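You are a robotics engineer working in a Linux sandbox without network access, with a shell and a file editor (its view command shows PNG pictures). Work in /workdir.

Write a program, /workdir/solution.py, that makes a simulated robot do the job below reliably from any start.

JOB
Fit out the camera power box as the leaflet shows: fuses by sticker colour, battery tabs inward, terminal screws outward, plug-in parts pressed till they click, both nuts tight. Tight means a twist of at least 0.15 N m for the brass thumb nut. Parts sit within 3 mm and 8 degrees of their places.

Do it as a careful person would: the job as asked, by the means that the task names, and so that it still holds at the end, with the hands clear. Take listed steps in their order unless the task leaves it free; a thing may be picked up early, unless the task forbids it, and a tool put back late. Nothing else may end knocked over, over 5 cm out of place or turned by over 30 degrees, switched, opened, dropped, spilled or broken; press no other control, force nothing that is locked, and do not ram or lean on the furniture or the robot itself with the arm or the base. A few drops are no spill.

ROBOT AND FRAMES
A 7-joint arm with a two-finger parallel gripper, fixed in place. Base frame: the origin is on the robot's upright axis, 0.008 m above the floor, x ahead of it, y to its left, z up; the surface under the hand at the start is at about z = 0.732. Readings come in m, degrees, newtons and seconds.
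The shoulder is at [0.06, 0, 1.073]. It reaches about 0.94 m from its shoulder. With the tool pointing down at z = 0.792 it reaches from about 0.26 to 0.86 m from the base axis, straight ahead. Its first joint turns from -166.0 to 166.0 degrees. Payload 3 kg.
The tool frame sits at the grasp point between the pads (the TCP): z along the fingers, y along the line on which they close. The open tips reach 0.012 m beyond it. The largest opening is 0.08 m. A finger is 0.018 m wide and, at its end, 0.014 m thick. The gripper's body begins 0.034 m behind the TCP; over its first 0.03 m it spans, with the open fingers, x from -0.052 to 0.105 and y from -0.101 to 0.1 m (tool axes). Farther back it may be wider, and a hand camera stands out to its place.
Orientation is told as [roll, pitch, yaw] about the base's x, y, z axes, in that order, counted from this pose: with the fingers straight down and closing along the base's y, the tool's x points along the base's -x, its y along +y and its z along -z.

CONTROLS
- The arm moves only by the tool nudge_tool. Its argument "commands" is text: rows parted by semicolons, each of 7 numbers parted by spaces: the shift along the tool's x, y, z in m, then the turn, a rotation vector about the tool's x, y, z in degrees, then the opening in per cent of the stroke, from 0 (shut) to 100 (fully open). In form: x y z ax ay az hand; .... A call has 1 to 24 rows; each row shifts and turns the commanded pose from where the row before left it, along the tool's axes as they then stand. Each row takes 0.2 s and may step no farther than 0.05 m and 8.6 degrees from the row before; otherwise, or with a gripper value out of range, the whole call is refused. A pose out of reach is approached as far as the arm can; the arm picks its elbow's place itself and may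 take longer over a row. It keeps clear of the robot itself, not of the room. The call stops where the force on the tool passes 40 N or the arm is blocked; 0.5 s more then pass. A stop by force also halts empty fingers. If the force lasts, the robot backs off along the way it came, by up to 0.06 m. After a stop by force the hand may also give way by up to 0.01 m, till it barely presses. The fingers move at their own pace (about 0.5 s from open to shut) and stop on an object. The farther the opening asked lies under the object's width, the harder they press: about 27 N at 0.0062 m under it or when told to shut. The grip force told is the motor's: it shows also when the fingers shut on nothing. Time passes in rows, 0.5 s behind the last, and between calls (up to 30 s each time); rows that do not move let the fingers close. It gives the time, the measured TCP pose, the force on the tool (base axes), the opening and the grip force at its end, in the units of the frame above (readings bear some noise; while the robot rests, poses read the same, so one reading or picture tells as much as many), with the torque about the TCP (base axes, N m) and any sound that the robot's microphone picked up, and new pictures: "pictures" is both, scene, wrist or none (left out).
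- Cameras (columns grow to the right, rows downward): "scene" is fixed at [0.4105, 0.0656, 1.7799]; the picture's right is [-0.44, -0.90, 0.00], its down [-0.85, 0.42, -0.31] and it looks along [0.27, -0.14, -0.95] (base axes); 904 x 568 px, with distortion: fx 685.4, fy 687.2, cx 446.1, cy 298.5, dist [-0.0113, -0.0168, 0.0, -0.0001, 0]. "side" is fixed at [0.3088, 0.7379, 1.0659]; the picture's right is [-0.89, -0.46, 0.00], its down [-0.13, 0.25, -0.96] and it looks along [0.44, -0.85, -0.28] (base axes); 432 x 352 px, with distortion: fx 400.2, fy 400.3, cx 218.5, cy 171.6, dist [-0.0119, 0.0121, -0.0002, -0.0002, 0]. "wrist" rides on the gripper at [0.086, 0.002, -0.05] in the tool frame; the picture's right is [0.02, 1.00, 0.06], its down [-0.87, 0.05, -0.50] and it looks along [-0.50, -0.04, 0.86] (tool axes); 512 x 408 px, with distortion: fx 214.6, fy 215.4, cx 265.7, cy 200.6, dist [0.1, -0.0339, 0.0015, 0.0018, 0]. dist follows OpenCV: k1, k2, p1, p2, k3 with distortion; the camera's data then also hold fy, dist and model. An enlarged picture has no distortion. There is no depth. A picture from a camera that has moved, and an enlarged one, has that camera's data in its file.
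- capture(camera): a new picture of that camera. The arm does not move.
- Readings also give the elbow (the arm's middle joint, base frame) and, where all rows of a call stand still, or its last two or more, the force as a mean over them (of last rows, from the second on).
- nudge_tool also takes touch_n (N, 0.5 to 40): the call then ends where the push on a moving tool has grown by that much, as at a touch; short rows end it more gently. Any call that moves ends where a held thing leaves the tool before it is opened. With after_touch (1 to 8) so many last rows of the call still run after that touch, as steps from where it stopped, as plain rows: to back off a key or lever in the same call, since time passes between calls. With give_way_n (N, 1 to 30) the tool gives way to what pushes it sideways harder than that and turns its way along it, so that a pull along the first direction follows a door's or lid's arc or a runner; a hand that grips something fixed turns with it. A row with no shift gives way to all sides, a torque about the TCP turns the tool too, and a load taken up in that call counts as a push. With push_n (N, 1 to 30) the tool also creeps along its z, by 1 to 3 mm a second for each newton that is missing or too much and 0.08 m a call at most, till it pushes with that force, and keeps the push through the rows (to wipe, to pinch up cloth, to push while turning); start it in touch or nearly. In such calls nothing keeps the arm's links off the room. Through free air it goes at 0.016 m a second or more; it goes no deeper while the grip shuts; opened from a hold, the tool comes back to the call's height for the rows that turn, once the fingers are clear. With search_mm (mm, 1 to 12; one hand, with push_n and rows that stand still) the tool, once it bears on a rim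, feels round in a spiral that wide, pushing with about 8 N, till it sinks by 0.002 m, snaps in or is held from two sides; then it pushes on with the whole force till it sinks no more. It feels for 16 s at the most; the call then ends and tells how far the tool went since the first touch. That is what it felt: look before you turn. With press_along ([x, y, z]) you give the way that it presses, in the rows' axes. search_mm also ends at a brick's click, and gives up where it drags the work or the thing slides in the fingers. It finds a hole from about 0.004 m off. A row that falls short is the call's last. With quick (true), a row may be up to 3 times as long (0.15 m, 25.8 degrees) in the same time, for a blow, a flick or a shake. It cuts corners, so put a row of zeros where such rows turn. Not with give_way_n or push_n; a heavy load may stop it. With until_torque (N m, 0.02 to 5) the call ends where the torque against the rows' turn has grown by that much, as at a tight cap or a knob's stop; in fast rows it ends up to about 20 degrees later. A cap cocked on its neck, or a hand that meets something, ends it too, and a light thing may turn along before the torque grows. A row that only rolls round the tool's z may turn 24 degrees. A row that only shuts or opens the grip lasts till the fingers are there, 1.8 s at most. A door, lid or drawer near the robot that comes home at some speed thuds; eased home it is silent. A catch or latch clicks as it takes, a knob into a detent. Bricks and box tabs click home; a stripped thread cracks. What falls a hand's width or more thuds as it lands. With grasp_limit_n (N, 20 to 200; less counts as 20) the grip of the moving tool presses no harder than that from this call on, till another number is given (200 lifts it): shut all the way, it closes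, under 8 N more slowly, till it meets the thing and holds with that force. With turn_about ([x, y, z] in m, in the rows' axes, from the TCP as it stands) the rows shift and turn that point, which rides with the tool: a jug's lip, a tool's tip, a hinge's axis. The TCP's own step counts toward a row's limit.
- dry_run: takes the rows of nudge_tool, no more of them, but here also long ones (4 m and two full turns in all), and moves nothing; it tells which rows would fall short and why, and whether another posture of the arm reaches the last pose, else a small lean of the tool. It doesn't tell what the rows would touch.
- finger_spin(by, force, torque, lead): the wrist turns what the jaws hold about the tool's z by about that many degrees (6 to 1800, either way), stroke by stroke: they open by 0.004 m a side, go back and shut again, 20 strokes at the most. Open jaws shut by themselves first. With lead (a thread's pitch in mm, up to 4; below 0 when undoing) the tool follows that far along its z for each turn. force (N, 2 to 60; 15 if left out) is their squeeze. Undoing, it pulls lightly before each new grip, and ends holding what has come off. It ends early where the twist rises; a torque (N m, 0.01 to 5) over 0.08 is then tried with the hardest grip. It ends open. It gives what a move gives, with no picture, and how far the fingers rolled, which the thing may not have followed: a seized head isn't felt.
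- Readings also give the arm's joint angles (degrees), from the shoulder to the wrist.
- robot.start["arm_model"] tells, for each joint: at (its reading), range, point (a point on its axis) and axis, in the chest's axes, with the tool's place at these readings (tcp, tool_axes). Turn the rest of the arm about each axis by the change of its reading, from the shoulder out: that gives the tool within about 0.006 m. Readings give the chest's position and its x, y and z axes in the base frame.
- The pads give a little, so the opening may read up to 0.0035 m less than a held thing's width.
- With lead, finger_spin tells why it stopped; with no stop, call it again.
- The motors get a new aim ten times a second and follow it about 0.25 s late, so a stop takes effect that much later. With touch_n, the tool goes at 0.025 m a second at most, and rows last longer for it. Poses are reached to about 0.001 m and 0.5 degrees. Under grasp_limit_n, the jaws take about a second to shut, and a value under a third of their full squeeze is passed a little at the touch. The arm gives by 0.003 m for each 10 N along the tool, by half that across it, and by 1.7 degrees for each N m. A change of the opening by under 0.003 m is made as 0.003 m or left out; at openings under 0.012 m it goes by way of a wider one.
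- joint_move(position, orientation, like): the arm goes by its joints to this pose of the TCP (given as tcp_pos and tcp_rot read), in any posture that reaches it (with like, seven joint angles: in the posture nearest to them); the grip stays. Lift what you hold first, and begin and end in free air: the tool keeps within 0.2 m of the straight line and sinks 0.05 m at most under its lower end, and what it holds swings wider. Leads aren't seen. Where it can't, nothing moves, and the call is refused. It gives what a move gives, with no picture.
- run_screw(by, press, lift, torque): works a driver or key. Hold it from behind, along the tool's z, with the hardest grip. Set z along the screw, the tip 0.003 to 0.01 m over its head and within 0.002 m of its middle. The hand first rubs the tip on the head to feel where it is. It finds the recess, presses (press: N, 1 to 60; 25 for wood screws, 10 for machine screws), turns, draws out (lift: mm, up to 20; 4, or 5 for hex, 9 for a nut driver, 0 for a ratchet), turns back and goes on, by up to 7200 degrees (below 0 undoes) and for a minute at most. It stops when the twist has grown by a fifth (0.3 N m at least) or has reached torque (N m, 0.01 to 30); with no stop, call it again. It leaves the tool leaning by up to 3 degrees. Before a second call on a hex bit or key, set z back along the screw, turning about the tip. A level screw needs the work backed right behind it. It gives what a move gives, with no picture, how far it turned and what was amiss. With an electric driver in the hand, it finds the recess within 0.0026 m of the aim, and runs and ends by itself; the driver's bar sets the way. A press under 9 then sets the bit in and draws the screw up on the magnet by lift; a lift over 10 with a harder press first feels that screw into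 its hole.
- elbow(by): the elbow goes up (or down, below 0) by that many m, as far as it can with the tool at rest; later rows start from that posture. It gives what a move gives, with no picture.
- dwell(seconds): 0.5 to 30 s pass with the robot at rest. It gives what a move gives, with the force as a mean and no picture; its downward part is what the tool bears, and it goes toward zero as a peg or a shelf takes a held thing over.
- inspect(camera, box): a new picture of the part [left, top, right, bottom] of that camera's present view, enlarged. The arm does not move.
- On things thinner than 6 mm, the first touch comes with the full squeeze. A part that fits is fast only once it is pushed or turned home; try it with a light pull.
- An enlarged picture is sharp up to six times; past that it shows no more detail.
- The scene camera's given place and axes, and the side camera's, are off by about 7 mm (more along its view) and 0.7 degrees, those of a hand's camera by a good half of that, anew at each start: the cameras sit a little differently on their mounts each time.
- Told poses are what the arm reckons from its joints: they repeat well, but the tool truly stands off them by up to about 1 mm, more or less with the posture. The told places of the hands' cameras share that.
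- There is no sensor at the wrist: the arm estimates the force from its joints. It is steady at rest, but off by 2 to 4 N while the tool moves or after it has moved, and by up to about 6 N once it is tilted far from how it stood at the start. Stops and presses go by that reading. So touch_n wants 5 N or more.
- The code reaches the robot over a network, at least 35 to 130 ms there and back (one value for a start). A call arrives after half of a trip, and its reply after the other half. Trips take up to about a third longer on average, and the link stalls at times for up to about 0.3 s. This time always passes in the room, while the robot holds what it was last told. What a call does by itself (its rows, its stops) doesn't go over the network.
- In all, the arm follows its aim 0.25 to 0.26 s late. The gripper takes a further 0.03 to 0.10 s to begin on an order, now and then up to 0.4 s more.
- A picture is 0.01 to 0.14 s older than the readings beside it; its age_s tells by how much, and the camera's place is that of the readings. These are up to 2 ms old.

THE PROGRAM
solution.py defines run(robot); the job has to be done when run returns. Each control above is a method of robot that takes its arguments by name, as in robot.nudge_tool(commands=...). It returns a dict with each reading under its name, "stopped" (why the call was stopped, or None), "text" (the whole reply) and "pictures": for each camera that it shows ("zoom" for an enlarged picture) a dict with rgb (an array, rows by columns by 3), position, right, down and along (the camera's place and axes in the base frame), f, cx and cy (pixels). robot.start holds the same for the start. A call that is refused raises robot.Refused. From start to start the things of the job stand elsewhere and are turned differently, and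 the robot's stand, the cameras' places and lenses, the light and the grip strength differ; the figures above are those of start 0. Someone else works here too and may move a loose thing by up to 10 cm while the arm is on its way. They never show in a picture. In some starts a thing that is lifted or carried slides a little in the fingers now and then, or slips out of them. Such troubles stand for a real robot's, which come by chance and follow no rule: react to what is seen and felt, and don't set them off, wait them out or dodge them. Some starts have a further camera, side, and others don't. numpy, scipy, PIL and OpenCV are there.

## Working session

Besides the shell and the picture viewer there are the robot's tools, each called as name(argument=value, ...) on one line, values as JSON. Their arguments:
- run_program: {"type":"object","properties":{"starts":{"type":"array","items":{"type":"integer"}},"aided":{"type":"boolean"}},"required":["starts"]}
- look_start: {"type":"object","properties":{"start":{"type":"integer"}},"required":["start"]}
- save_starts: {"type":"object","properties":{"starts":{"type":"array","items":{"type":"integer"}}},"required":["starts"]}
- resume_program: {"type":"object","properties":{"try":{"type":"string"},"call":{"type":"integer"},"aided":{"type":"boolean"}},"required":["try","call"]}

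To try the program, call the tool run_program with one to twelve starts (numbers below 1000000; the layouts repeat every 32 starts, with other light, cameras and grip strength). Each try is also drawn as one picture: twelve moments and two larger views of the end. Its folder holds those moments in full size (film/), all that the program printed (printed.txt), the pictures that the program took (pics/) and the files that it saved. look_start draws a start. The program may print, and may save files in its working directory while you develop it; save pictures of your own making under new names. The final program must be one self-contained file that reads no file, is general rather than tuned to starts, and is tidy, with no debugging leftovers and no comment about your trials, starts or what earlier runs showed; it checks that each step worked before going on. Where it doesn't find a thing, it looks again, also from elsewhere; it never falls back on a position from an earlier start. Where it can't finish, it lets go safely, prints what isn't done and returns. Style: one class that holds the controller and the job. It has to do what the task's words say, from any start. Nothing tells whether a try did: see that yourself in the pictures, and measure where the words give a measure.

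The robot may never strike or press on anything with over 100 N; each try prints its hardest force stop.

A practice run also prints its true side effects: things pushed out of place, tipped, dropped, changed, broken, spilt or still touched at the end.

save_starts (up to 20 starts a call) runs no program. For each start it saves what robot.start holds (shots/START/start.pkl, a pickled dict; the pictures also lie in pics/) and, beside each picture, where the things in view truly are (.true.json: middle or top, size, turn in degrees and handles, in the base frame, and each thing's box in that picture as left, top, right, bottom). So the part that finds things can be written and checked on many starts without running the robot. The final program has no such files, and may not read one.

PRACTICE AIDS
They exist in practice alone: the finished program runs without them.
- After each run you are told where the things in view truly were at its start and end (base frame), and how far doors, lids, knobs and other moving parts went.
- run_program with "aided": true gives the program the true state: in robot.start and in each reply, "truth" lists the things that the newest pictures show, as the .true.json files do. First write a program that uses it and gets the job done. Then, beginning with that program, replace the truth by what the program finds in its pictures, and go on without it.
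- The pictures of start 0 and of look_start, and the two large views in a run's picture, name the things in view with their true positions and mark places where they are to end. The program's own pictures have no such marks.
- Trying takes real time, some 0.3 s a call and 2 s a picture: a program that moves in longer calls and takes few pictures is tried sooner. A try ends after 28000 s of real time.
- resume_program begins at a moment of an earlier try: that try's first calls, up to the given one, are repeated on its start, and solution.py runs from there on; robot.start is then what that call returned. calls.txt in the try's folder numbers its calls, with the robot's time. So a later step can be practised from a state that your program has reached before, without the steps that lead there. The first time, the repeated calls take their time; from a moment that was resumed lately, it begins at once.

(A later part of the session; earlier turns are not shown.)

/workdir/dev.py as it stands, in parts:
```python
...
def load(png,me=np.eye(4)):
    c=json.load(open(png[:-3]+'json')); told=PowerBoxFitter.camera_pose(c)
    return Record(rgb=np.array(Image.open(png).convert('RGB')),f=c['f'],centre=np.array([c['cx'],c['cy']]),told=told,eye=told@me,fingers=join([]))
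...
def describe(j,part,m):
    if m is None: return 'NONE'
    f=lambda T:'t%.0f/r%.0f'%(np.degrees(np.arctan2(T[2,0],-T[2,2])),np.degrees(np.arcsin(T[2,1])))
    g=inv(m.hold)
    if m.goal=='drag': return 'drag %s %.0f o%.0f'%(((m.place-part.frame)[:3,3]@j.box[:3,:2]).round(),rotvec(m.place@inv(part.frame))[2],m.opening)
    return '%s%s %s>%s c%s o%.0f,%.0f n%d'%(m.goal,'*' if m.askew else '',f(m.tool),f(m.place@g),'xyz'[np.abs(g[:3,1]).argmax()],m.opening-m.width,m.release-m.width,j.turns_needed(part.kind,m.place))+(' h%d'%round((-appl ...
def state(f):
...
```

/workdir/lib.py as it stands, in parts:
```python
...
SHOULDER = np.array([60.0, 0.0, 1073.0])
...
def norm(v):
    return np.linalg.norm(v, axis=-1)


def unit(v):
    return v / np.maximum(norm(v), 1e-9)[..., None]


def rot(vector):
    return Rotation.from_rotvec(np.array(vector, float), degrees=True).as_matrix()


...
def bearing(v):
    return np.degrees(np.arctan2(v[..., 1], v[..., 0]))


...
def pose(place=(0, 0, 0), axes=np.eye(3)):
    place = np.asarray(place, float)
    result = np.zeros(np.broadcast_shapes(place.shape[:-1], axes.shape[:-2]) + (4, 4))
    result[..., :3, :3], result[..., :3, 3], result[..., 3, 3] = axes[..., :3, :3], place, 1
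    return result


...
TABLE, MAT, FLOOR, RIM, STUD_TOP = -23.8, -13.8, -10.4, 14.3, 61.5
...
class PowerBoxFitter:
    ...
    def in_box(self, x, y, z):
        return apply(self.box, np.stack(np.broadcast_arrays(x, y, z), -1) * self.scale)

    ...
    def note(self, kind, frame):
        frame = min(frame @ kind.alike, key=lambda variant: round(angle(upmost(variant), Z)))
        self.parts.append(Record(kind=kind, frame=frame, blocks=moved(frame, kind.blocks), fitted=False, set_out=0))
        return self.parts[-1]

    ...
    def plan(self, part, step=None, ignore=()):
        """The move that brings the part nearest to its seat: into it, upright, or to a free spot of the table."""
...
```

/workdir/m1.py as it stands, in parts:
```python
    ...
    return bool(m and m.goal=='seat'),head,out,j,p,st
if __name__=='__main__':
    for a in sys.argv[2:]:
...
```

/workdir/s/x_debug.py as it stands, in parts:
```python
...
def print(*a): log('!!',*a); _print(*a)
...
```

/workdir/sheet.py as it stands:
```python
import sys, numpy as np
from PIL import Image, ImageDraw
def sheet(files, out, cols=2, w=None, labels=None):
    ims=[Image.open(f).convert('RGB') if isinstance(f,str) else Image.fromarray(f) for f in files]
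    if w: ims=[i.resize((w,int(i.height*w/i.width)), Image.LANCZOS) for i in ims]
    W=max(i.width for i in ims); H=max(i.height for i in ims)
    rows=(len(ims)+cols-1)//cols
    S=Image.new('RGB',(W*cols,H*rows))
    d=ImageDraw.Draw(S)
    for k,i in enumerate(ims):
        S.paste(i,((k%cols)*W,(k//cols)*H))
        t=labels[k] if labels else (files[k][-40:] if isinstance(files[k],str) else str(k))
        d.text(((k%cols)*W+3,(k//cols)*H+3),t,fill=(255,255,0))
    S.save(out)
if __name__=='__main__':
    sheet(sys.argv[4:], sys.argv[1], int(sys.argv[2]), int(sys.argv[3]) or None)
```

run_program(starts=[12,35,36,37,41,42,45,46])

```text
start 12: the program ran to its end; ended at 1897 s after 840 calls; force stops 0; side effects: none; picture: runs/025_start12/film.png
truly, at the start (base frame, m): stand-by battery middle [0.726, -0.437, 0.777], turned -106.0 degrees; battery strap middle [0.659, -0.42, 0.763], turned -90.0 degrees; orange fuse middle [0.669, 0.18, 0.762], turned -90.0 degrees; terminal block middle [0.566, 0.21, 0.758], turned 164.0 degrees; purple fuse middle [0.65, 0.267, 0.753], turned -108.0 degrees; terminal block middle [0.535, 0.142, 0.758], turned 84.0 degrees; red fuse middle [0.67, 0.106, 0.762], turned -90.0 degrees; terminal block middle [0.643, 0.149, 0.758], turned -19.0 degrees; red fuse middle [0.67, 0.069, 0.762], turned -90.0 degrees; terminal block middle [0.546, 0.106, 0.758], turned 116.0 degrees; orange fuse middle [0.711, 0.216, 0.753], turned 150.0 degrees; terminal block middle [0.5, 0.175, 0.748], turned 69.0 degrees; purple fuse middle [0.703, 0.114, 0.753], turned -111.0 degrees; terminal block middle [0.605, 0.276, 0.758], turned 42.0 degrees; relay middle [0.617, -0.332, 0.765], turned -74.0 degrees; supply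 module middle [0.784, 0.154, 0.766], turned -2.0 degrees
truly, at the end (base frame, m): stand-by battery middle [0.744, -0.203, 0.78], turned -90.0 degrees; battery strap middle [0.743, -0.201, 0.81], turned -90.0 degrees; orange fuse middle [0.669, -0.006, 0.778], turned -90.0 degrees; terminal block middle [0.625, -0.108, 0.777], turned -90.0 degrees; purple fuse middle [0.67, -0.176, 0.778], turned -90.0 degrees; terminal block middle [0.626, -0.176, 0.777], turned -90.0 degrees; red fuse middle [0.669, -0.108, 0.777], turned -90.0 degrees; terminal block middle [0.625, -0.074, 0.777], turned -90.0 degrees; red fuse middle [0.669, -0.074, 0.778], turned -90.0 degrees; terminal block middle [0.625, -0.006, 0.777], turned -90.0 degrees; orange fuse middle [0.67, -0.142, 0.778], turned 90.0 degrees; terminal block middle [0.626, -0.142, 0.777], turned -89.0 degrees; purple fuse middle [0.669, -0.04, 0.778], turned -90.0 degrees; terminal block middle [0.625, -0.04, 0.777], turned -90.0 degrees; relay middle [0.647, -0.243, 0.779], turned 0.0 degrees; supply module middle [0.743, -0.043, 0.77], turned -90.0 degrees
Trying again: the terminal slipped out of the fingers
Trying again: the terminal slipped out of the fingers
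The power box is fitted out.

start 35: the program ran to its end; ended at 2042 s after 982 calls; force stops 1, the hardest at 40 N; side effects: none; picture: runs/025_start35/film.png
truly, at the start (base frame, m): stand-by battery middle [0.745, -0.456, 0.767], turned 64.0 degrees; battery strap middle [0.666, -0.5, 0.754], turned 82.0 degrees; orange fuse middle [0.683, 0.176, 0.745], turned 32.0 degrees; terminal block middle [0.536, 0.093, 0.74], turned 83.0 degrees; purple fuse middle [0.829, 0.206, 0.735], turned 111.0 degrees; terminal block middle [0.628, 0.04, 0.75], turned 162.0 degrees; red fuse middle [0.734, 0.039, 0.745], turned 179.0 degrees; terminal block middle [0.634, 0.107, 0.75], turned 114.0 degrees; red fuse middle [0.706, 0.092, 0.745], turned -47.0 degrees; terminal block middle [0.569, 0.032, 0.75], turned 82.0 degrees; orange fuse middle [0.684, 0.037, 0.753], turned -92.0 degrees; terminal block middle [0.5, 0.091, 0.74], turned -105.0 degrees; purple fuse middle [0.658, -0.046, 0.745], turned -163.0 degrees; terminal block middle [0.632, 0.202, 0.741], turned -39.0 degrees; relay middle [0.571, -0.436, 0.756], turned -155.0 degrees; supply module middle [0.814, 0.042, 0.757], turned 74.0 degrees
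truly, at the end (base frame, m): stand-by battery middle [0.744, -0.293, 0.771], turned -92.0 degrees; battery strap middle [0.744, -0.294, 0.799], turned 88.0 degrees; orange fuse middle [0.674, -0.233, 0.768], turned -92.0 degrees; terminal block middle [0.633, -0.232, 0.768], turned -91.0 degrees; purple fuse middle [0.673, -0.266, 0.769], turned -92.0 degrees; terminal block middle [0.635, -0.168, 0.768], turned -91.0 degrees; red fuse middle [0.676, -0.169, 0.768], turned -92.0 degrees; terminal block middle [0.635, -0.135, 0.768], turned -92.0 degrees; red fuse middle [0.676, -0.201, 0.769], turned -92.0 degrees; terminal block middle [0.634, -0.2, 0.768], turned -92.0 degrees; orange fuse middle [0.678, -0.104, 0.769], turned -92.0 degrees; terminal block middle [0.632, -0.265, 0.768], turned -92.0 degrees; purple fuse middle [0.678, -0.137, 0.769], turned 88.0 degrees; terminal block middle [0.636, -0.103, 0.768], turned -92.0 degrees; relay middle [0.65, -0.329, 0.769], turned 179.0 degrees; supply module middle [0.747, -0.141, 0.761], turned 88.0 degrees
Trying again: the fingers did not get round the red fuse
The power box is fitted out.

start 36: the program ran to its end; ended at 2502 s after 1175 calls; force stops 0; side effects: none; picture: runs/025_start36/film.png
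truly, at the start (base frame, m): stand-by battery middle [0.818, 0.365, 0.777], turned 64.0 degrees; battery strap middle [0.735, 0.241, 0.764], turned 129.0 degrees; orange fuse middle [0.417, 0.595, 0.754], turned -113.0 degrees; terminal block middle [0.151, 0.675, 0.752], turned 142.0 degrees; purple fuse middle [0.275, 0.763, 0.754], turned -97.0 degrees; terminal block middle [0.29, 0.594, 0.759], turned 72.0 degrees; red fuse middle [0.392, 0.647, 0.763], turned -47.0 degrees; terminal block middle [0.275, 0.729, 0.759], turned 66.0 degrees; red fuse middle [0.392, 0.757, 0.754], turned -156.0 degrees; terminal block middle [0.224, 0.722, 0.759], turned -83.0 degrees; orange fuse middle [0.367, 0.673, 0.763], turned -47.0 degrees; terminal block middle [0.221, 0.685, 0.759], turned -105.0 degrees; purple fuse middle [0.318, 0.75, 0.754], turned -179.0 degrees; terminal block middle [0.3, 0.671, 0.759], turned 18.0 degrees; relay middle [0.666, 0.21, 0.766], turned -85.0 degrees; supply module middle [0.469, 0.738, 0.767], turned -139.0 degrees
truly, at the end (base frame, m): stand-by battery middle [0.655, 0.474, 0.781], turned -47.0 degrees; battery strap middle [0.655, 0.474, 0.811], turned 133.0 degrees; orange fuse middle [0.56, 0.467, 0.779], turned -46.0 degrees; terminal block middle [0.528, 0.437, 0.778], turned -47.0 degrees; purple fuse middle [0.49, 0.54, 0.778], turned -47.0 degrees; terminal block middle [0.459, 0.51, 0.778], turned -46.0 degrees; red fuse middle [0.513, 0.516, 0.778], turned -47.0 degrees; terminal block middle [0.551, 0.412, 0.778], turned -47.0 degrees; red fuse middle [0.537, 0.492, 0.779], turned -47.0 degrees; terminal block middle [0.482, 0.486, 0.778], turned -47.0 degrees; orange fuse middle [0.467, 0.565, 0.778], turned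 -47.0 degrees; terminal block middle [0.505, 0.461, 0.778], turned -47.0 degrees; purple fuse middle [0.583, 0.442, 0.778], turned -47.0 degrees; terminal block middle [0.436, 0.535, 0.778], turned -47.0 degrees; relay middle [0.612, 0.378, 0.78], turned -46.0 degrees; supply module middle [0.546, 0.589, 0.771], turned 133.0 degrees
Trying again: the nut slipped out of the fingers
Trying again: no way was found to take the nut
Trying again: the fingers did not get round the nut
Trying again: the fingers did not get round the nut
Trying again: the purple fuse did not follow the fingers
Trying again: the terminal slipped out of the fingers
The power box is fitted out.

start 37: the program ran to its end; ended at 2153 s after 1021 calls; force stops 0; side effects: none; picture: runs/025_start37/film.png
truly, at the start (base frame, m): stand-by battery middle [0.797, 0.373, 0.781], turned 132.0 degrees; battery strap middle [0.752, 0.287, 0.767], turned 124.0 degrees; orange fuse middle [0.291, 0.686, 0.766], turned -39.0 degrees; terminal block middle [0.266, 0.54, 0.762], turned 71.0 degrees; purple fuse middle [0.19, 0.753, 0.747], turned 40.0 degrees; terminal block middle [0.164, 0.727, 0.753], turned 106.0 degrees; red fuse middle [0.319, 0.716, 0.757], turned 162.0 degrees; terminal block middle [0.18, 0.692, 0.762], turned -52.0 degrees; red fuse middle [0.372, 0.656, 0.757], turned 43.0 degrees; terminal block middle [0.206, 0.607, 0.762], turned -92.0 degrees; orange fuse middle [0.342, 0.688, 0.757], turned -138.0 degrees; terminal block middle [0.322, 0.515, 0.762], turned 64.0 degrees; purple fuse middle [0.36, 0.598, 0.757], turned -20.0 degrees; terminal block middle [0.142, 0.65, 0.762], turned 44.0 degrees; relay middle [0.625, 0.285, 0.769], turned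 8.0 degrees; supply module middle [0.411, 0.763, 0.77], turned -116.0 degrees
truly, at the end (base frame, m): stand-by battery middle [0.631, 0.504, 0.785], turned -39.0 degrees; battery strap middle [0.631, 0.504, 0.814], turned 141.0 degrees; orange fuse middle [0.433, 0.569, 0.782], turned -39.0 degrees; terminal block middle [0.432, 0.514, 0.781], turned -39.0 degrees; purple fuse middle [0.564, 0.464, 0.782], turned -39.0 degrees; terminal block middle [0.537, 0.43, 0.781], turned -39.0 degrees; red fuse middle [0.512, 0.506, 0.782], turned 141.0 degrees; terminal block middle [0.458, 0.493, 0.781], turned -39.0 degrees; red fuse middle [0.485, 0.527, 0.782], turned -39.0 degrees; terminal block middle [0.511, 0.451, 0.781], turned -39.0 degrees; orange fuse middle [0.538, 0.485, 0.782], turned -39.0 degrees; terminal block middle [0.406, 0.535, 0.781], turned -39.0 degrees; purple fuse middle [0.459, 0.548, 0.782], turned -38.0 degrees; terminal block middle [0.484, 0.472, 0.781], turned -39.0 degrees; relay middle [0.601, 0.404, 0.783], turned -39.0 degrees; supply module middle [0.508, 0.603, 0.774], turned -39.0 degrees
Trying again: the terminal slipped out of the fingers
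Trying again: the fingers did not take the terminal
The power box is fitted out.

start 41: the program ran to its end; ended at 2102 s after 993 calls; force stops 0; side effects: none; picture: runs/025_start41/film.png
truly, at the start (base frame, m): stand-by battery middle [0.82, 0.295, 0.769], turned 52.0 degrees; battery strap middle [0.805, 0.206, 0.755], turned 132.0 degrees; orange fuse middle [0.398, 0.635, 0.754], turned -45.0 degrees; terminal block middle [0.208, 0.63, 0.741], turned -68.0 degrees; purple fuse middle [0.41, 0.713, 0.746], turned -114.0 degrees; terminal block middle [0.273, 0.614, 0.751], turned 16.0 degrees; red fuse middle [0.447, 0.585, 0.754], turned -45.0 degrees; terminal block middle [0.355, 0.626, 0.751], turned -34.0 degrees; red fuse middle [0.452, 0.622, 0.746], turned 114.0 degrees; terminal block middle [0.36, 0.522, 0.751], turned 72.0 degrees; orange fuse middle [0.456, 0.542, 0.746], turned -19.0 degrees; terminal block middle [0.327, 0.559, 0.751], turned 65.0 degrees; purple fuse middle [0.4, 0.589, 0.746], turned -131.0 degrees; terminal block middle [0.344, 0.469, 0.741], turned -89.0 degrees; relay middle [0.678, 0.229, 0.757], turned -87.0 degrees; supply module middle [0.489, 0.665, 0.758], turned -44.0 degrees
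truly, at the end (base frame, m): stand-by battery middle [0.704, 0.422, 0.772], turned -45.0 degrees; battery strap middle [0.705, 0.422, 0.801], turned 134.0 degrees; orange fuse middle [0.521, 0.507, 0.77], turned -46.0 degrees; terminal block middle [0.605, 0.361, 0.769], turned -46.0 degrees; purple fuse middle [0.635, 0.39, 0.77], turned -46.0 degrees; terminal block middle [0.559, 0.408, 0.769], turned -46.0 degrees; red fuse middle [0.566, 0.46, 0.77], turned -46.0 degrees; terminal block middle [0.537, 0.431, 0.769], turned -46.0 degrees; red fuse middle [0.589, 0.437, 0.77], turned -46.0 degrees; terminal block middle [0.491, 0.477, 0.769], turned -46.0 degrees; orange fuse middle [0.612, 0.414, 0.77], turned -46.0 degrees; terminal block middle [0.582, 0.384, 0.769], turned -46.0 degrees; purple fuse middle [0.544, 0.484, 0.77], turned -45.0 degrees; terminal block middle [0.514, 0.454, 0.769], turned -46.0 degrees; relay middle [0.664, 0.329, 0.771], turned -46.0 degrees; supply module middle [0.596, 0.531, 0.762], turned -46.0 degrees
Trying again: the fingers did not take the battery
Trying again: the purple fuse slipped out of the fingers
Trying again: the purple fuse did not follow the fingers
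Trying again: the terminal slipped out of the fingers
The power box is fitted out.

start 42: the program ran to its end; ended at 2430 s after 1166 calls; force stops 1, the hardest at 48 N; side effects: none; picture: runs/025_start42/film.png
truly, at the start (base frame, m): stand-by battery middle [0.821, -0.389, 0.769], turned 172.0 degrees; battery strap middle [0.708, -0.36, 0.755], turned -108.0 degrees; orange fuse middle [0.723, 0.268, 0.745], turned 87.0 degrees; terminal block middle [0.708, 0.159, 0.75], turned 158.0 degrees; purple fuse middle [0.749, 0.299, 0.754], turned -93.0 degrees; terminal block middle [0.685, 0.115, 0.75], turned 0.0 degrees; red fuse middle [0.741, 0.155, 0.754], turned 89.0 degrees; terminal block middle [0.638, 0.35, 0.744], turned 132.0 degrees; red fuse middle [0.739, 0.119, 0.754], turned -93.0 degrees; terminal block middle [0.585, 0.152, 0.741], turned 67.0 degrees; orange fuse middle [0.822, 0.269, 0.745], turned -99.0 degrees; terminal block middle [0.686, 0.226, 0.75], turned -171.0 degrees; purple fuse middle [0.797, 0.326, 0.745], turned -26.0 degrees; terminal block middle [0.639, 0.257, 0.75], turned -43.0 degrees; relay middle [0.728, -0.259, 0.757], turned 172.0 degrees; supply module middle [0.874, 0.189, 0.758], turned -71.0 degrees
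truly, at the end (base frame, m): stand-by battery middle [0.793, -0.151, 0.772], turned -93.0 degrees; battery strap middle [0.794, -0.151, 0.801], turned -93.0 degrees; orange fuse middle [0.725, -0.087, 0.769], turned 87.0 degrees; terminal block middle [0.68, -0.118, 0.769], turned -93.0 degrees; purple fuse middle [0.731, 0.012, 0.77], turned -93.0 degrees; terminal block middle [0.689, 0.048, 0.769], turned -93.0 degrees; red fuse middle [0.727, -0.054, 0.769], turned 87.0 degrees; terminal block middle [0.684, -0.052, 0.769], turned -94.0 degrees; red fuse middle [0.729, -0.021, 0.77], turned -93.0 degrees; terminal block middle [0.687, 0.015, 0.769], turned -93.0 degrees; orange fuse middle [0.732, 0.045, 0.77], turned -93.0 degrees; terminal block middle [0.686, -0.019, 0.769], turned -93.0 degrees; purple fuse middle [0.723, -0.121, 0.769], turned -93.0 degrees; terminal block middle [0.682, -0.085, 0.769], turned -93.0 degrees; relay middle [0.697, -0.185, 0.771], turned -93.0 degrees; supply module middle [0.802, 0.005, 0.762], turned -93.0 degrees
Trying again: the nut slipped out of the fingers
Trying again: the orange fuse slipped out of the fingers
Trying again: the orange fuse is no longer where it was
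Trying again: the orange fuse is no longer where it was
Trying again: the orange fuse did not follow the fingers
Trying again: the terminal slipped out of the fingers
Trying again: the terminal slipped out of the fingers
Trying again: no way was found to take the terminal
The power box is fitted out.

start 45: the program ran to its end; ended at 2576 s after 1254 calls; force stops 0; side effects: none; picture: runs/025_start45/film.png
truly, at the start (base frame, m): stand-by battery middle [0.847, 0.253, 0.78], turned -179.0 degrees; battery strap middle [0.774, 0.185, 0.767], turned -48.0 degrees; orange fuse middle [0.398, 0.681, 0.757], turned 68.0 degrees; terminal block middle [0.365, 0.453, 0.762], turned -17.0 degrees; purple fuse middle [0.448, 0.611, 0.757], turned 116.0 degrees; terminal block middle [0.246, 0.577, 0.762], turned 4.0 degrees; red fuse middle [0.377, 0.735, 0.757], turned 118.0 degrees; terminal block middle [0.399, 0.555, 0.762], turned -13.0 degrees; red fuse middle [0.433, 0.54, 0.757], turned -65.0 degrees; terminal block middle [0.264, 0.65, 0.762], turned 18.0 degrees; orange fuse middle [0.393, 0.598, 0.757], turned -120.0 degrees; terminal block middle [0.303, 0.431, 0.752], turned -28.0 degrees; purple fuse middle [0.39, 0.643, 0.757], turned 122.0 degrees; terminal block middle [0.352, 0.492, 0.762], turned 132.0 degrees; relay middle [0.656, 0.182, 0.769], turned 121.0 degrees; supply module middle [0.499, 0.668, 0.769], turned 141.0 degrees
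truly, at the end (base frame, m): stand-by battery middle [0.685, 0.385, 0.784], turned -48.0 degrees; battery strap middle [0.686, 0.386, 0.813], turned -48.0 degrees; orange fuse middle [0.592, 0.381, 0.781], turned -48.0 degrees; terminal block middle [0.516, 0.401, 0.781], turned -48.0 degrees; purple fuse middle [0.614, 0.356, 0.781], turned -48.0 degrees; terminal block middle [0.582, 0.327, 0.781], turned -48.0 degrees; red fuse middle [0.547, 0.429, 0.781], turned -48.0 degrees; terminal block middle [0.472, 0.45, 0.781], turned -47.0 degrees; red fuse middle [0.57, 0.405, 0.781], turned -48.0 degrees; terminal block middle [0.56, 0.352, 0.781], turned -48.0 degrees; orange fuse middle [0.503, 0.478, 0.782], turned -48.0 degrees; terminal block middle [0.538, 0.376, 0.781], turned -48.0 degrees; purple fuse middle [0.525, 0.454, 0.781], turned -48.0 degrees; terminal block middle [0.494, 0.425, 0.781], turned -48.0 degrees; relay middle [0.641, 0.293, 0.782], turned 42.0 degrees; supply module middle [0.581, 0.5, 0.773], turned 132.0 degrees
Trying again: the fingers did not take the battery
Trying again: the battery slipped out of the fingers
Trying again: the nut slipped out of the fingers
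Trying again: the purple fuse slipped out of the fingers
Trying again: the purple fuse did not go in
Trying again: the red fuse slipped out of the fingers
Trying again: the orange fuse slipped out of the fingers
Trying again: the red fuse did not follow the fingers
The power box is fitted out.

start 46: the program ran to its end; ended at 479 s after 307 calls; force stops 0; side effects: none; picture: runs/025_start46/film.png
truly, at the start (base frame, m): stand-by battery middle [0.885, 0.259, 0.771], turned 104.0 degrees; battery strap middle [0.809, 0.179, 0.758], turned -46.0 degrees; orange fuse middle [0.435, 0.672, 0.749], turned 68.0 degrees; terminal block middle [0.373, 0.588, 0.754], turned 30.0 degrees; purple fuse middle [0.414, 0.779, 0.739], turned -109.0 degrees; terminal block middle [0.28, 0.625, 0.747], turned 14.0 degrees; red fuse middle [0.475, 0.543, 0.757], turned 127.0 degrees; terminal block middle [0.337, 0.525, 0.754], turned -149.0 degrees; red fuse middle [0.477, 0.513, 0.749], turned 86.0 degrees; terminal block middle [0.37, 0.501, 0.754], turned -37.0 degrees; orange fuse middle [0.448, 0.576, 0.757], turned -46.0 degrees; terminal block middle [0.221, 0.581, 0.744], turned -105.0 degrees; purple fuse middle [0.434, 0.585, 0.749], turned 136.0 degrees; terminal block middle [0.299, 0.674, 0.744], turned -108.0 degrees; relay middle [0.807, 0.239, 0.76], turned -106.0 degrees; supply module middle [0.508, 0.654, 0.761], turned -156.0 degrees
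truly, at the end (base frame, m): stand-by battery middle [0.958, 0.222, 0.771], turned 105.0 degrees; battery strap middle [0.809, 0.179, 0.758], turned -46.0 degrees; orange fuse middle [0.435, 0.672, 0.749], turned 68.0 degrees; terminal block middle [0.373, 0.588, 0.754], turned 30.0 degrees; purple fuse middle [0.414, 0.779, 0.739], turned -109.0 degrees; terminal block middle [0.28, 0.625, 0.747], turned 14.0 degrees; red fuse middle [0.475, 0.543, 0.757], turned 127.0 degrees; terminal block middle [0.337, 0.525, 0.754], turned -149.0 degrees; red fuse middle [0.477, 0.513, 0.749], turned 86.0 degrees; terminal block middle [0.37, 0.501, 0.754], turned -37.0 degrees; orange fuse middle [0.448, 0.576, 0.757], turned -46.0 degrees; terminal block middle [0.221, 0.581, 0.744], turned -105.0 degrees; purple fuse middle [0.434, 0.585, 0.749], turned 136.0 degrees; terminal block middle [0.299, 0.674, 0.744], turned -108.0 degrees; relay middle [0.807, 0.239, 0.76], turned -106.0 degrees; supply module middle [0.62, 0.496, 0.765], turned 133.0 degrees
Trying again: no way was found to take the battery
Trying again: no way was found to take the battery
Trying again: no way was found to take the battery
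Trying again: no way was found to take the battery
Trying again: no way was found to take the battery
Trying again: no way was found to take the battery
Trying again: no way was found to take the battery
Trying again: no way was found to take the battery
Trying again: no way was found to take the battery
Trying again: no way was found to take the battery
Trying again: no way was found to take the battery
Trying again: no way was found to take the battery
Trying again: no way was found to take the battery
Not done: battery, strap, nut, nut, relay, orange fuse, purple fuse, red fuse, red fuse, orange fuse, purple fuse, terminal, terminal, terminal, terminal, terminal, terminal, tightening a nut, tightening a nut.
```

```bash
cd /workdir; head -60 runs/025_start46/log.txt | cut -c1-200; ls runs/025_start46 | head -30; cat dev.py
```

```text
18 search
26   study [291.  54.  -8.] nut 0.00 relay 1.06 orange fuse 0.00 up [0.0, -0.0, 1.0]
30   study [-191.   21.    0.] red fuse 0.67 up [-0.03, 0.05, 1.0]
34   study [-161.   -3.   -8.] red fuse 0.75 up [-0.0, 1.0, -0.0]
42   study [332.  13.  -7.] supply 0.00 battery 0.00 strap 0.79 up [0.0, 0.0, 1.0]
46   study [-251.  127.    4.] supply 1.10 battery 0.00 up [-0.0, 0.0, 1.0]
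53   study [-237.   29.   -4.] nut 0.00 orange fuse 0.72 up [0.0, 0.0, 1.0]
59   study [295. -66.  -8.] nut 0.80 orange fuse 0.00 up [0.0, -0.0, 1.0]
63   study [-228.  -90.   -8.] terminal 0.86 up [-0.0, 1.0, -0.0]
67   study [-246.   17.   -8.] purple fuse 0.62 up [-0.0, 1.0, -0.0]
73   study [-73. 181.   4.] battery 0.00 
77   study [-314.   79.   -8.] nut 0.31 orange fuse 0.76 up [0.0, -1.0, -0.0]
82   study [-417.  -17.  -16.] terminal 0.84 up [-0.0, 1.0, 0.0]
86   study [-297.  -22.   -8.] terminal 0.85 up [0.0, 1.0, -0.0]
90   study [-392.  -68.  -16.] terminal 0.82 up [0.3, 0.85, 0.43]
94   study [-404. -145.  -16.] terminal 0.85 up [0.0, 1.0, 0.0]
98   study [-277.  -96.   -8.] terminal 0.86 up [-0.0, 1.0, 0.0]
105   study [-411.  144.  -16.] purple fuse 0.74 up [0.0, 1.0, -0.0]
116   study [410. 162.   2.] battery 0.94 up [0.0, -0.0, 1.0]
121   study [431. -77.  -8.] nut 0.77 up [0.0, -0.0, 1.0]
124 search end, missing []
129   study [-249.  126.    0.] supply 1.09 up [0.0, -0.0, 1.0] moved [ 0.1 -0.1 -0.1] 0
129 MOVE supply [-249.  126.    0.] seat t-8/r-0>t-8/r-0 cy o8,4 [-48.  95.   4.] t=205
141     >> the tool went since the first touch: [-0.0003, -0.0006, -0.0025]
141     >> stopped in row 4: it sank and bears again, or is held from two sides; the commanded pose is now the measured one
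141   plug_in True False calls 6 [ 0.1 -0.2  3. ] [-0.2 -1.4  0.9]
147   study [-48.  95.   7.] supply 0.90 up [-0.0, 0.0, 1.0] moved [ 0.  -0.7  0.9] 1
147   PRESS_HOME
155     >> heard: snap
156   press 5.5:0/1 5.4:3/1 5.4:9/5 5.3:11/4 5.1:14/5 1.8:15/4 1.8:1/1
160   study [-48.  95.   8.] supply 0.95 up [0.0, 0.0, 1.0] moved [-0.1  0.8 -3.1] 0
160   DONE supply [-0.   0.2  0.9] 0.2
160 !! Trying again: no way was found to take the battery
160 search
174 search end, missing []
174 !! Trying again: no way was found to take the battery
174 search
186 search end, missing []
186 !! Trying again: no way was found to take the battery
186 search
198 search end, missing []
198 !! Trying again: no way was found to take the battery
198 search
210 search end, missing []
210 !! Trying again: no way was found to take the battery
210 search
222 search end, missing []
222 !! Trying again: no way was found to take the battery
222 search
234 search end, missing []
234 !! Trying again: no way was found to take the battery
234 search
246 search end, missing []
246 !! Trying again: no way was found to take the battery
246 search
258 search end, missing []
258 !! Trying again: no way was found to take the battery
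258 search
270 search end, missing []
270 !! Trying again: no way was found to take the battery
0067_study.pkl
0073_study.pkl
0124_state.pkl
0160_state.pkl
0174_state.pkl
0186_state.pkl
0198_state.pkl
0210_state.pkl
0222_state.pkl
0234_state.pkl
0246_state.pkl
0258_state.pkl
0270_state.pkl
0282_state.pkl
0294_state.pkl
0306_state.pkl
0307_end.pkl
calls.txt
film
film.png
log.txt
pics
printed.txt
solution.py
import pickle,glob,json,time,sys,os
from PIL import Image
from sheet import sheet
src=''.join(open(f).read() for f in sorted(glob.glob('/workdir/s/[0-9]*.py')))
open('/workdir/lib.py','w').write(src)
from lib import *
np.set_printoptions(precision=2, suppress=True, linewidth=200)
def load(png,me=np.eye(4)):
    c=json.load(open(png[:-3]+'json')); told=PowerBoxFitter.camera_pose(c)
    return Record(rgb=np.array(Image.open(png).convert('RGB')),f=c['f'],centre=np.array([c['cx'],c['cy']]),told=told,eye=told@me,fingers=join([]))
def data():
    for f in sorted(glob.glob('/workdir/runs/*/data.pkl')):
        D=pickle.load(open(f,'rb')); D['n']=int(f.split('start')[1].split('/')[0]); yield D
def job(D=None):
    j=PowerBoxFitter(Record(start=pickle.load(open('/workdir/shots/0/start.pkl','rb'))))
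    if D: j.box,j.scale,j.mount_error,j.mount=D['box'],D['scale'],D['me'],D['mount']
    if D: j.kinds=kit(j.scale); j.read_colours(D['cal'][0]); j.fixtures=moved(j.box,scaled(fixture_blocks(),j.scale))
    return j
def dots(v,P,k=2,im=None,col=(255,0,255),r=1):
    if im is None: im=cv2.resize(v.rgb,None,fx=k,fy=k,interpolation=cv2.INTER_CUBIC)
    for u in ((project(v,P)+0.5)*k-0.5)*16:
        if np.abs(u).max()<1e6: cv2.circle(im,tuple(u.astype(int)),int(r*16),col,-1,cv2.LINE_AA,4)
    return im
def fulljob(D):
    j=job(D); j.steps=sum(j.list_steps(),[]); j.keep_out=moved(j.box,scaled(keep_out_blocks(),j.scale)); return j
def describe(j,part,m):
    if m is None: return 'NONE'
    f=lambda T:'t%.0f/r%.0f'%(np.degrees(np.arctan2(T[2,0],-T[2,2])),np.degrees(np.arcsin(T[2,1])))
    g=inv(m.hold)
    if m.goal=='drag': return 'drag %s %.0f o%.0f'%(((m.place-part.frame)[:3,3]@j.box[:3,:2]).round(),rotvec(m.place@inv(part.frame))[2],m.opening)
    return '%s%s %s>%s c%s o%.0f,%.0f n%d'%(m.goal,'*' if m.askew else '',f(m.tool),f(m.place@g),'xyz'[np.abs(g[:3,1]).argmax()],m.opening-m.width,m.release-m.width,j.turns_needed(part.kind,m.place))+(' h%d'%round((-apply(inv(j.box),m.place[:3,3])[0]/j.scale-160)/37) if m.goal=='holder' else '')
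def state(f):
    D=pickle.load(open(f,'rb')); j=job()
    j.box,j.scale,j.mount_error,j.mount,j.cast=D['box'],D['scale'],D['me'],D['mount'],D['cast']
    j.kinds=kit(j.scale); j.stickers=[j.kinds[n] for n in D['stickers']]
    j.fixtures,j.keep_out=j.on_site(fixture_blocks()),j.on_site(keep_out_blocks())
    j.steps=sum(j.list_steps(),[])
    for s,d in zip(j.steps,D['done']): s.done=d
    for n,fr,fit,so in D['parts']: j.note(j.kinds[n],fr).__dict__.update(set_out=so,fitted=fit)
    j.tool,j.aim,j.gap,j.opening=D['tool'],D['aim'],D['gap'],D['opening']
    return j,D
def overlay(v,kind,frame,k=1.5):
    if frame is None: return cv2.resize(v.rgb,None,fx=k,fy=k)
    m=match_edges(v,frame[None],kind.edges)
    return dots(v,apply(frame,kind.edges[m.weight[0]>0,0]),k,r=1.5)
```

View /workdir/runs/025_start46/film.png

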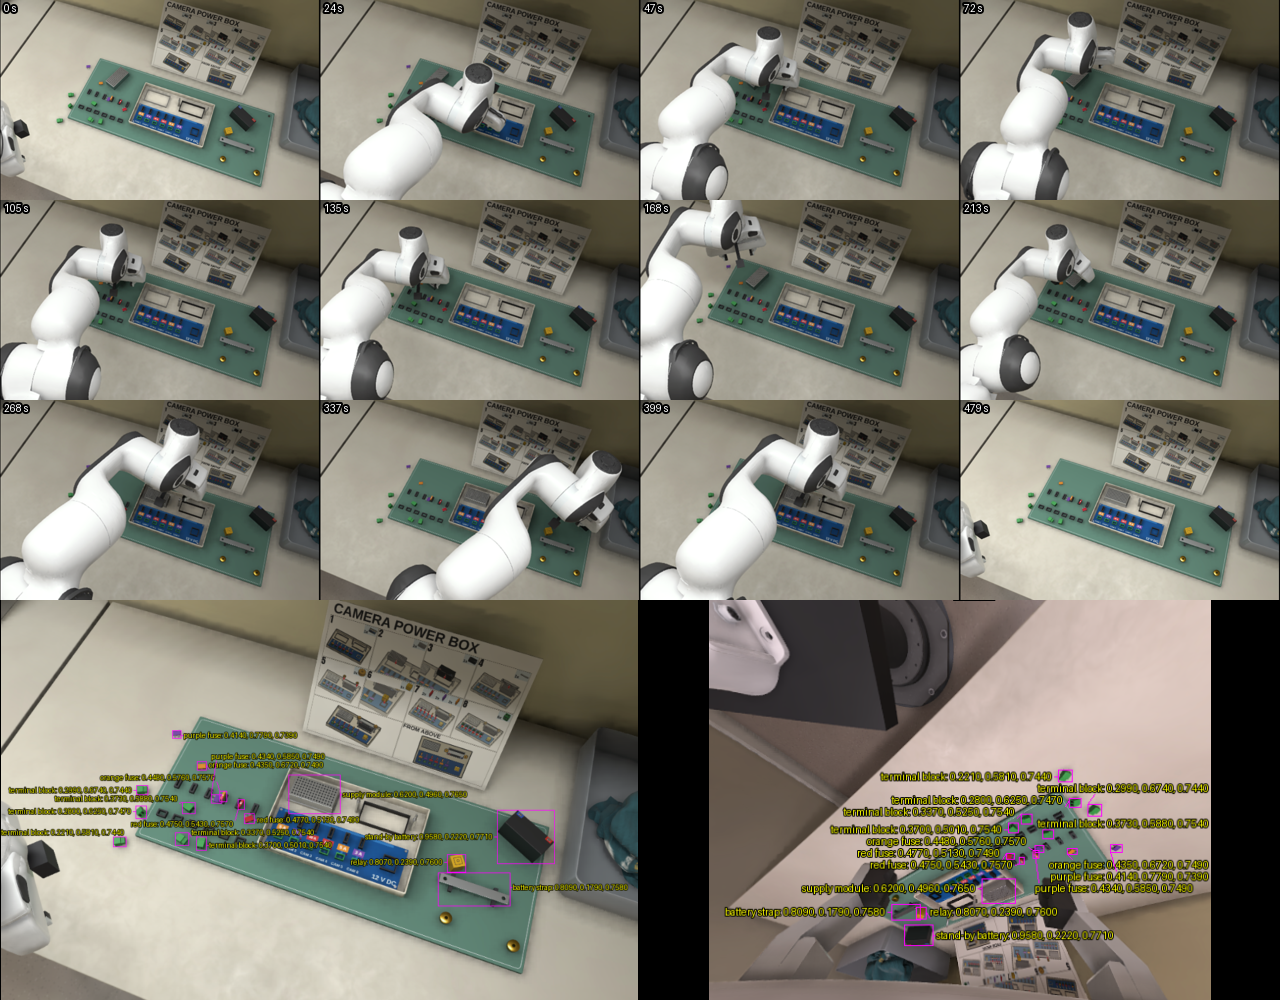

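```bash
cd /workdir && cat i2.py | head -30; python i2.py 025 | cut -c1-220
```

```text
import glob,re,sys,collections
C=collections.defaultdict(lambda:[0,[]])
for f in sorted(sum((glob.glob('runs/%s_start*/log.txt'%a) for a in sys.argv[1:]),[])):
    L=open(f).read().split('\n'); n=f.split('start')[1].split('/')[0]
    cur=None
    for l in L:
        m=re.match(r'(\d+) MOVE (?:\w+ )?(fuse|terminal|nut|relay|supply|battery|strap) (\[.*?\]) (\S+)( PARK)? (\S+) c(\w)',l)
        if m: cur=(m[2],m[4]+(m[5] or ''),m[7]); C[cur][0]+=1; at=m[3]
        elif cur and ('!!' in l or 'NOT SEATED' in l) and 'fitted out' not in l and 'no way' not in l and 'Not done' not in l:
            C[cur][1].append('%s:%s %s'%(n,l.split()[0],' '.join(l.split()[5:10]) if '!!' in l else 'NOTSEATED')); cur=None
for k in sorted(C): print(k,C[k][0],C[k][1])
('battery', 'seat', 'y') 9 ['41:171 fingers did not take the', '45:185 fingers did not take the']
('battery', 'table', 'y') 4 ['45:214 battery slipped out of the']
('battery', 'table*', 'y') 3 []
('fuse', 'drag', 'x') 10 ['36:619 purple fuse did not follow', '42:607 orange fuse is no longer', '42:643 orange fuse is no longer', '42:673 orange fuse did not follow']
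('fuse', 'drag', 'z') 5 ['41:563 purple fuse did not follow', '45:854 red fuse did not follow']
('fuse', 'holder', 'x') 32 ['42:529 orange fuse slipped out of', '45:445 purple fuse slipped out of']
('fuse', 'seat', 'y') 45 ['45:487 NOTSEATED', '45:503 purple fuse did not go', '45:764 NOTSEATED']
('fuse', 'table', 'x') 26 ['35:667 fingers did not get round', '41:531 purple fuse slipped out of', '45:537 red fuse slipped out of', '45:652 orange fuse slipped out of']
('fuse', 'table*', 'x') 1 []
('nut', 'seat', 'x') 14 ['36:246 nut slipped out of the', '42:258 nut slipped out of the', '45:306 nut slipped out of the']
('nut', 'seat', 'y') 3 []
('nut', 'table', 'x') 5 ['36:422 fingers did not get round', '36:451 fingers did not get round']
('nut', 'table', 'y') 1 []
('relay', 'seat', 'x') 6 []
('relay', 'seat', 'y') 1 []
('strap', 'seat', 'y') 7 []
('supply', 'seat', 'y') 8 []
('supply', 'table', 'y') 3 []
('supply', 'table*', 'y') 2 []
('terminal', 'seat', 'x') 47 ['12:711 terminal slipped out of the', '12:803 terminal slipped out of the', '37:843 fingers did not take the', '41:876 terminal slipped out of the', '42:976 terminal slipped out of the']
('terminal', 'table', 'x') 52 ['37:812 terminal slipped out of the', '42:768 terminal slipped out of the']
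('terminal', 'table', 'y') 5 []
('terminal', 'table', 'z') 17 ['36:1005 terminal slipped out of the']
```

```bash
cd /workdir && for s in 41 45; do echo == $s; grep -n -i "battery" runs/025_start$s/log.txt | grep -v "battery 0.00" | cut -c1-200; grep "gap " runs/025_start$s/log.txt; done
```

```text
== 41
2:26   study [301.  96.   2.] supply 0.00 battery 0.55 strap 0.66 up [0.0, -0.0, 1.0]
3:30   study [301.  96.   2.] supply 0.36 battery 0.54 up [0.0, 0.0, 1.0]
34:166   study [292.  89.  12.] battery 0.53 up [0.0, 0.0, 1.0] moved [-0.1 -0.  -0.3] 0
35:166 MOVE battery [292.  89.  11.] seat t-8/r0>t-8/r-0 cy o8,8 [112.  95.  15.] t=272
37:171 !! Trying again: the fingers did not take the battery
39:179   study [292.  89.  11.] battery 0.86 up [0.0, 0.0, 1.0] moved [65.6 29.4  1.1] 1
42:200   study [361. 120.  13.] battery 0.66 up [0.0, 0.0, 1.0] moved [ 0.2 -0.9 -1.2] 0
43:200 MOVE battery [361. 119.  11.] table* t28/r-0>t28/r-0 cy o8,8 [ 270. -240.    2.] t=332
44:216   study [ 270. -240.    3.] battery 0.89 up [0.0, 0.0, 1.0] moved [-2.2  1.3 -1.2] 0
45:216 MOVE battery [ 268. -238.    1.] seat t-0/r0>t0/r-0 cy o8,8 [112.  95.  15.] t=363
47:235   study [112.  96.  16.] battery 0.48 up [0.0, 0.05, 1.0] moved [ 0.4  0.6 -0.4] 3
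48:235   DONE battery [0.3 0.7 0. ] 2.9
171   gap 0.0 for 40.7 short [-0.6  1.3  0.1] [ 0.8 -0.8 -0.5]
== 45
4:37   study [323. 126.  15.] supply 0.00 battery 0.74 strap 0.51 up [0.0, -0.0, 1.0]
36:180   study [325. 127.  11.] battery 0.73 up [0.0, -0.0, 1.0] moved [0.2 0.8 0.9] 0
37:180 MOVE battery [325. 127.  11.] seat t-8/r0>t-8/r0 cy o8,8 [112.  95.  15.] t=309
39:185 !! Trying again: the fingers did not take the battery
41:193   study [325. 127.  11.] battery 0.76 up [-0.0, 0.0, 1.0] moved [ 77.1 -26.2  -0.1] 4
43:208   study [405. 100.  11.] battery 0.67 up [-0.0, -0.0, 1.0] moved [-0.4 -0.2 -0.7] 1
44:208 MOVE battery [404. 100.  11.] table t24/r-0>t24/r-0 cy o8,8 [ 270. -240.    2.] t=361
46:214 !! Trying again: the battery slipped out of the fingers
48:224   study [401.  99.  15.] battery 0.70 up [-0.0, -0.0, 1.0]
50:239   study [403.  99.  11.] battery 0.67 up [-0.0, -0.0, 1.0] moved [0.5 0.6 0.4] 0
51:239 MOVE battery [403.  99.  11.] table t24/r-0>t24/r-0 cy o8,8 [ 270. -240.    2.] t=416
52:256   study [ 270. -240.    1.] battery 0.98 up [-0.0, 0.0, 1.0] moved [-0.1  0.8 -0.3] 0
53:256 MOVE battery [ 270. -239.    1.] seat t0/r0>t-0/r-0 cy o8,8 [112.  95.  15.] t=447
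55:274   study [112.  95.  16.] battery 0.79 up [0.0, -0.0, 1.0] moved [-0.4  0.7 -1.4] 0
56:274   DONE battery [-0.1  0.5 -1.2] 0.1
185   gap 0.0 for 41.4 short [-0.4 -0.3  0.7] [0.9 0.5 2.7]
```

```bash
cd /workdir && cat > n1.py <<'E'
from dev import *
for f in sorted(glob.glob('runs/02[145]_start*')):
    S=sorted(glob.glob(f+'/*_state.pkl'))
    if not S: continue
    out=[]
    for name in ('supply','battery','strap'):
        P=[]
        for s in S[:5]:
            D=pickle.load(open(s,'rb'))
            for n,fr,fit,so in D['parts']:
                if n==name and not fit:
                    r=fr[:3,3]-SHOULDER; e=(int(norm(r[:2])),int((bearing(fr[:3,0])-bearing(r)+90)%180-90))
                    if not P or abs(P[-1][0]-e[0])>4: P.append(e)
        out.append('%s %s'%(name[:3],P))
    print(f[5:],*out,'dz',int(SHOULDER[2]-D['box'][2,3]))
E
python n1.py; grep -h "MOVE supply" runs/025*/log.txt | grep -v seat | cut -c1-150
```

```text
021_start1 sup [(869, 72)] bat [(801, 51)] str [(671, 86)] dz 301
021_start10 sup [(835, -84)] bat [(855, 18)] str [(740, -78)] dz 315
021_start13 sup [(799, 84)] bat [(826, -17)] str [(737, -62)] dz 303
021_start14 sup [(792, -31), (767, -28)] bat [(864, 86)] str [(769, -59)] dz 312
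021_start15 sup [(774, -32)] bat [(721, 1)] str [(652, -69)] dz 307
021_start2 sup [(861, 80), (523, -70)] bat [(839, -2)] str [(768, -42)] dz 319
021_start3 sup [(755, 70)] bat [(822, -82)] str [(785, -58)] dz 316
021_start4 sup [(843, -19)] bat [(841, 38)] str [(717, -70)] dz 306
021_start5 sup [(839, -1)] bat [(825, -75)] str [(749, -78)] dz 303
021_start6 sup [(751, -63)] bat [(732, 43)] str [(666, -51)] dz 308
021_start8 sup [(780, -11)] bat [(780, 71)] str [(725, -44)] dz 306
021_start9 sup [(790, 78)] bat [(815, 30)] str [(772, -63)] dz 315
024_start0 sup [(766, -13)] bat [(797, 21)] str [(696, -57)] dz 317
024_start11 sup [(741, 55)] bat [(753, 62)] str [(690, -47)] dz 313
024_start34 sup [(861, 80)] bat [(839, -2), (548, 43)] str [(768, -42)] dz 320
024_start35 sup [(755, 70)] bat [(822, -81)] str [(786, -58)] dz 316
024_start36 sup [(843, -19)] bat [(842, 38)] str [(717, -70)] dz 307
024_start37 sup [(839, -1)] bat [(826, -75), (812, -71)] str [(750, -78)] dz 303
024_start7 sup [(724, -33)] bat [(826, -29)] str [(723, -52)] dz 306
025_start12 sup [(740, -13)] bat [(796, -73)] str [(731, -54)] dz 308
025_start35 sup [(755, 70)] bat [(822, -82)] str [(785, -58)] dz 315
025_start36 sup [(843, -19)] bat [(840, 38)] str [(717, -70)] dz 307
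025_start37 sup [(839, -1)] bat [(826, -74)] str [(749, -78)] dz 304
025_start41 sup [(790, 78)] bat [(815, 30), (870, 34)] str [(772, -63)] dz 315
025_start42 sup [(834, -84)] bat [(853, 18)] str [(741, -78)] dz 315
025_start45 sup [(800, 84)] bat [(826, -17), (839, -7)] str [(738, -62)] dz 303
025_start46 sup [(792, -31)] bat [(925, -88)] str [(770, -59)] dz 312
191 MOVE supply [-242.  160.   -0.] table t-24/r0>t-24/r0 cy o8,8 [ 120. -180.   -9.] t=283
133 MOVE supply [-210.  143.    0.] table t24/r-0>t24/r-0 cy o8,8 [-270. -240.   -9.] t=227
198 MOVE supply [-225.  161.    0.] table t-16/r-0>t-16/r0 cy o8,8 [ 300. -240.   -9.] t=313
147 MOVE supply [-240.  157.   -0.] table* t28/r0>t28/r0 cy o6,6 [-330. -240.   -9.] t=249
129 MOVE supply [-232.  149.   -0.] table* t-0/r-8>t0/r-0 cy o8,8 [ 120. -180.   -9.] t=210
```

```bash
cd /workdir && cat > n2.py <<'E'
from dev import *
def put(j,name,r,rel,where):
    k=j.kinds[name]; d=unit((j.in_box(*where,0)-SHOULDER)*(1,1,0))
    p=SHOULDER+d*r; p[2]=j.in_box(0,0,MAT)[2]+k.half[2]
    return j.note(k,pose(p,rot(Z*(bearing(d)+rel))))
if __name__=='__main__':
  for name in ('battery','supply','strap'):
    for rel in (0,30,60,90):
        row=[]
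        for r in range(850,990,15):
            j,D=state('runs/025_start46/0160_state.pkl'); j.parts=[]
            p=put(j,name,r,rel,(370,150)); st=next(s for s in j.steps if s.kind is p.kind); st.done=False
            m=j.plan(p,st); row.append('%d:%s'%(r,describe(j,p,m).split('>')[0].replace('table','')))
            if m is None: break
        print(name,rel,*row[-3:],sep=' | ',flush=True)
E
python n2.py
```

```text
battery | 0 | 910: t-40/r0 | 925: t-40/r0 | 940:NONE
battery | 30 | 895:* t40/r0 | 910:* t40/r0 | 925:NONE
battery | 60 | 880:* t40/r8 | 895:* t-34/r-13 | 910:NONE
battery | 90 | 850:* t0/r-18 | 865:* t14/r-18 | 880:NONE
supply | 0 | 910: t-32/r0 | 925:* t40/r-8 | 940:NONE
supply | 30 | 895:* t40/r0 | 910:* t40/r0 | 925:NONE
supply | 60 | 865:* t-34/r0 | 880:* t-34/r-8 | 895:NONE
supply | 90 | 850:* t0/r-18 | 865:* t-34/r-13 | 880:NONE
strap | 0 | 910: t35/r0 | 925: t35/r0 | 940:NONE
strap | 30 | 895:* t28/r0 | 910:* t28/r0 | 925:NONE
strap | 60 | 850:* t-26/r0 | 865:* t-34/r0 | 880:NONE
strap | 90 | 850:NONE
```

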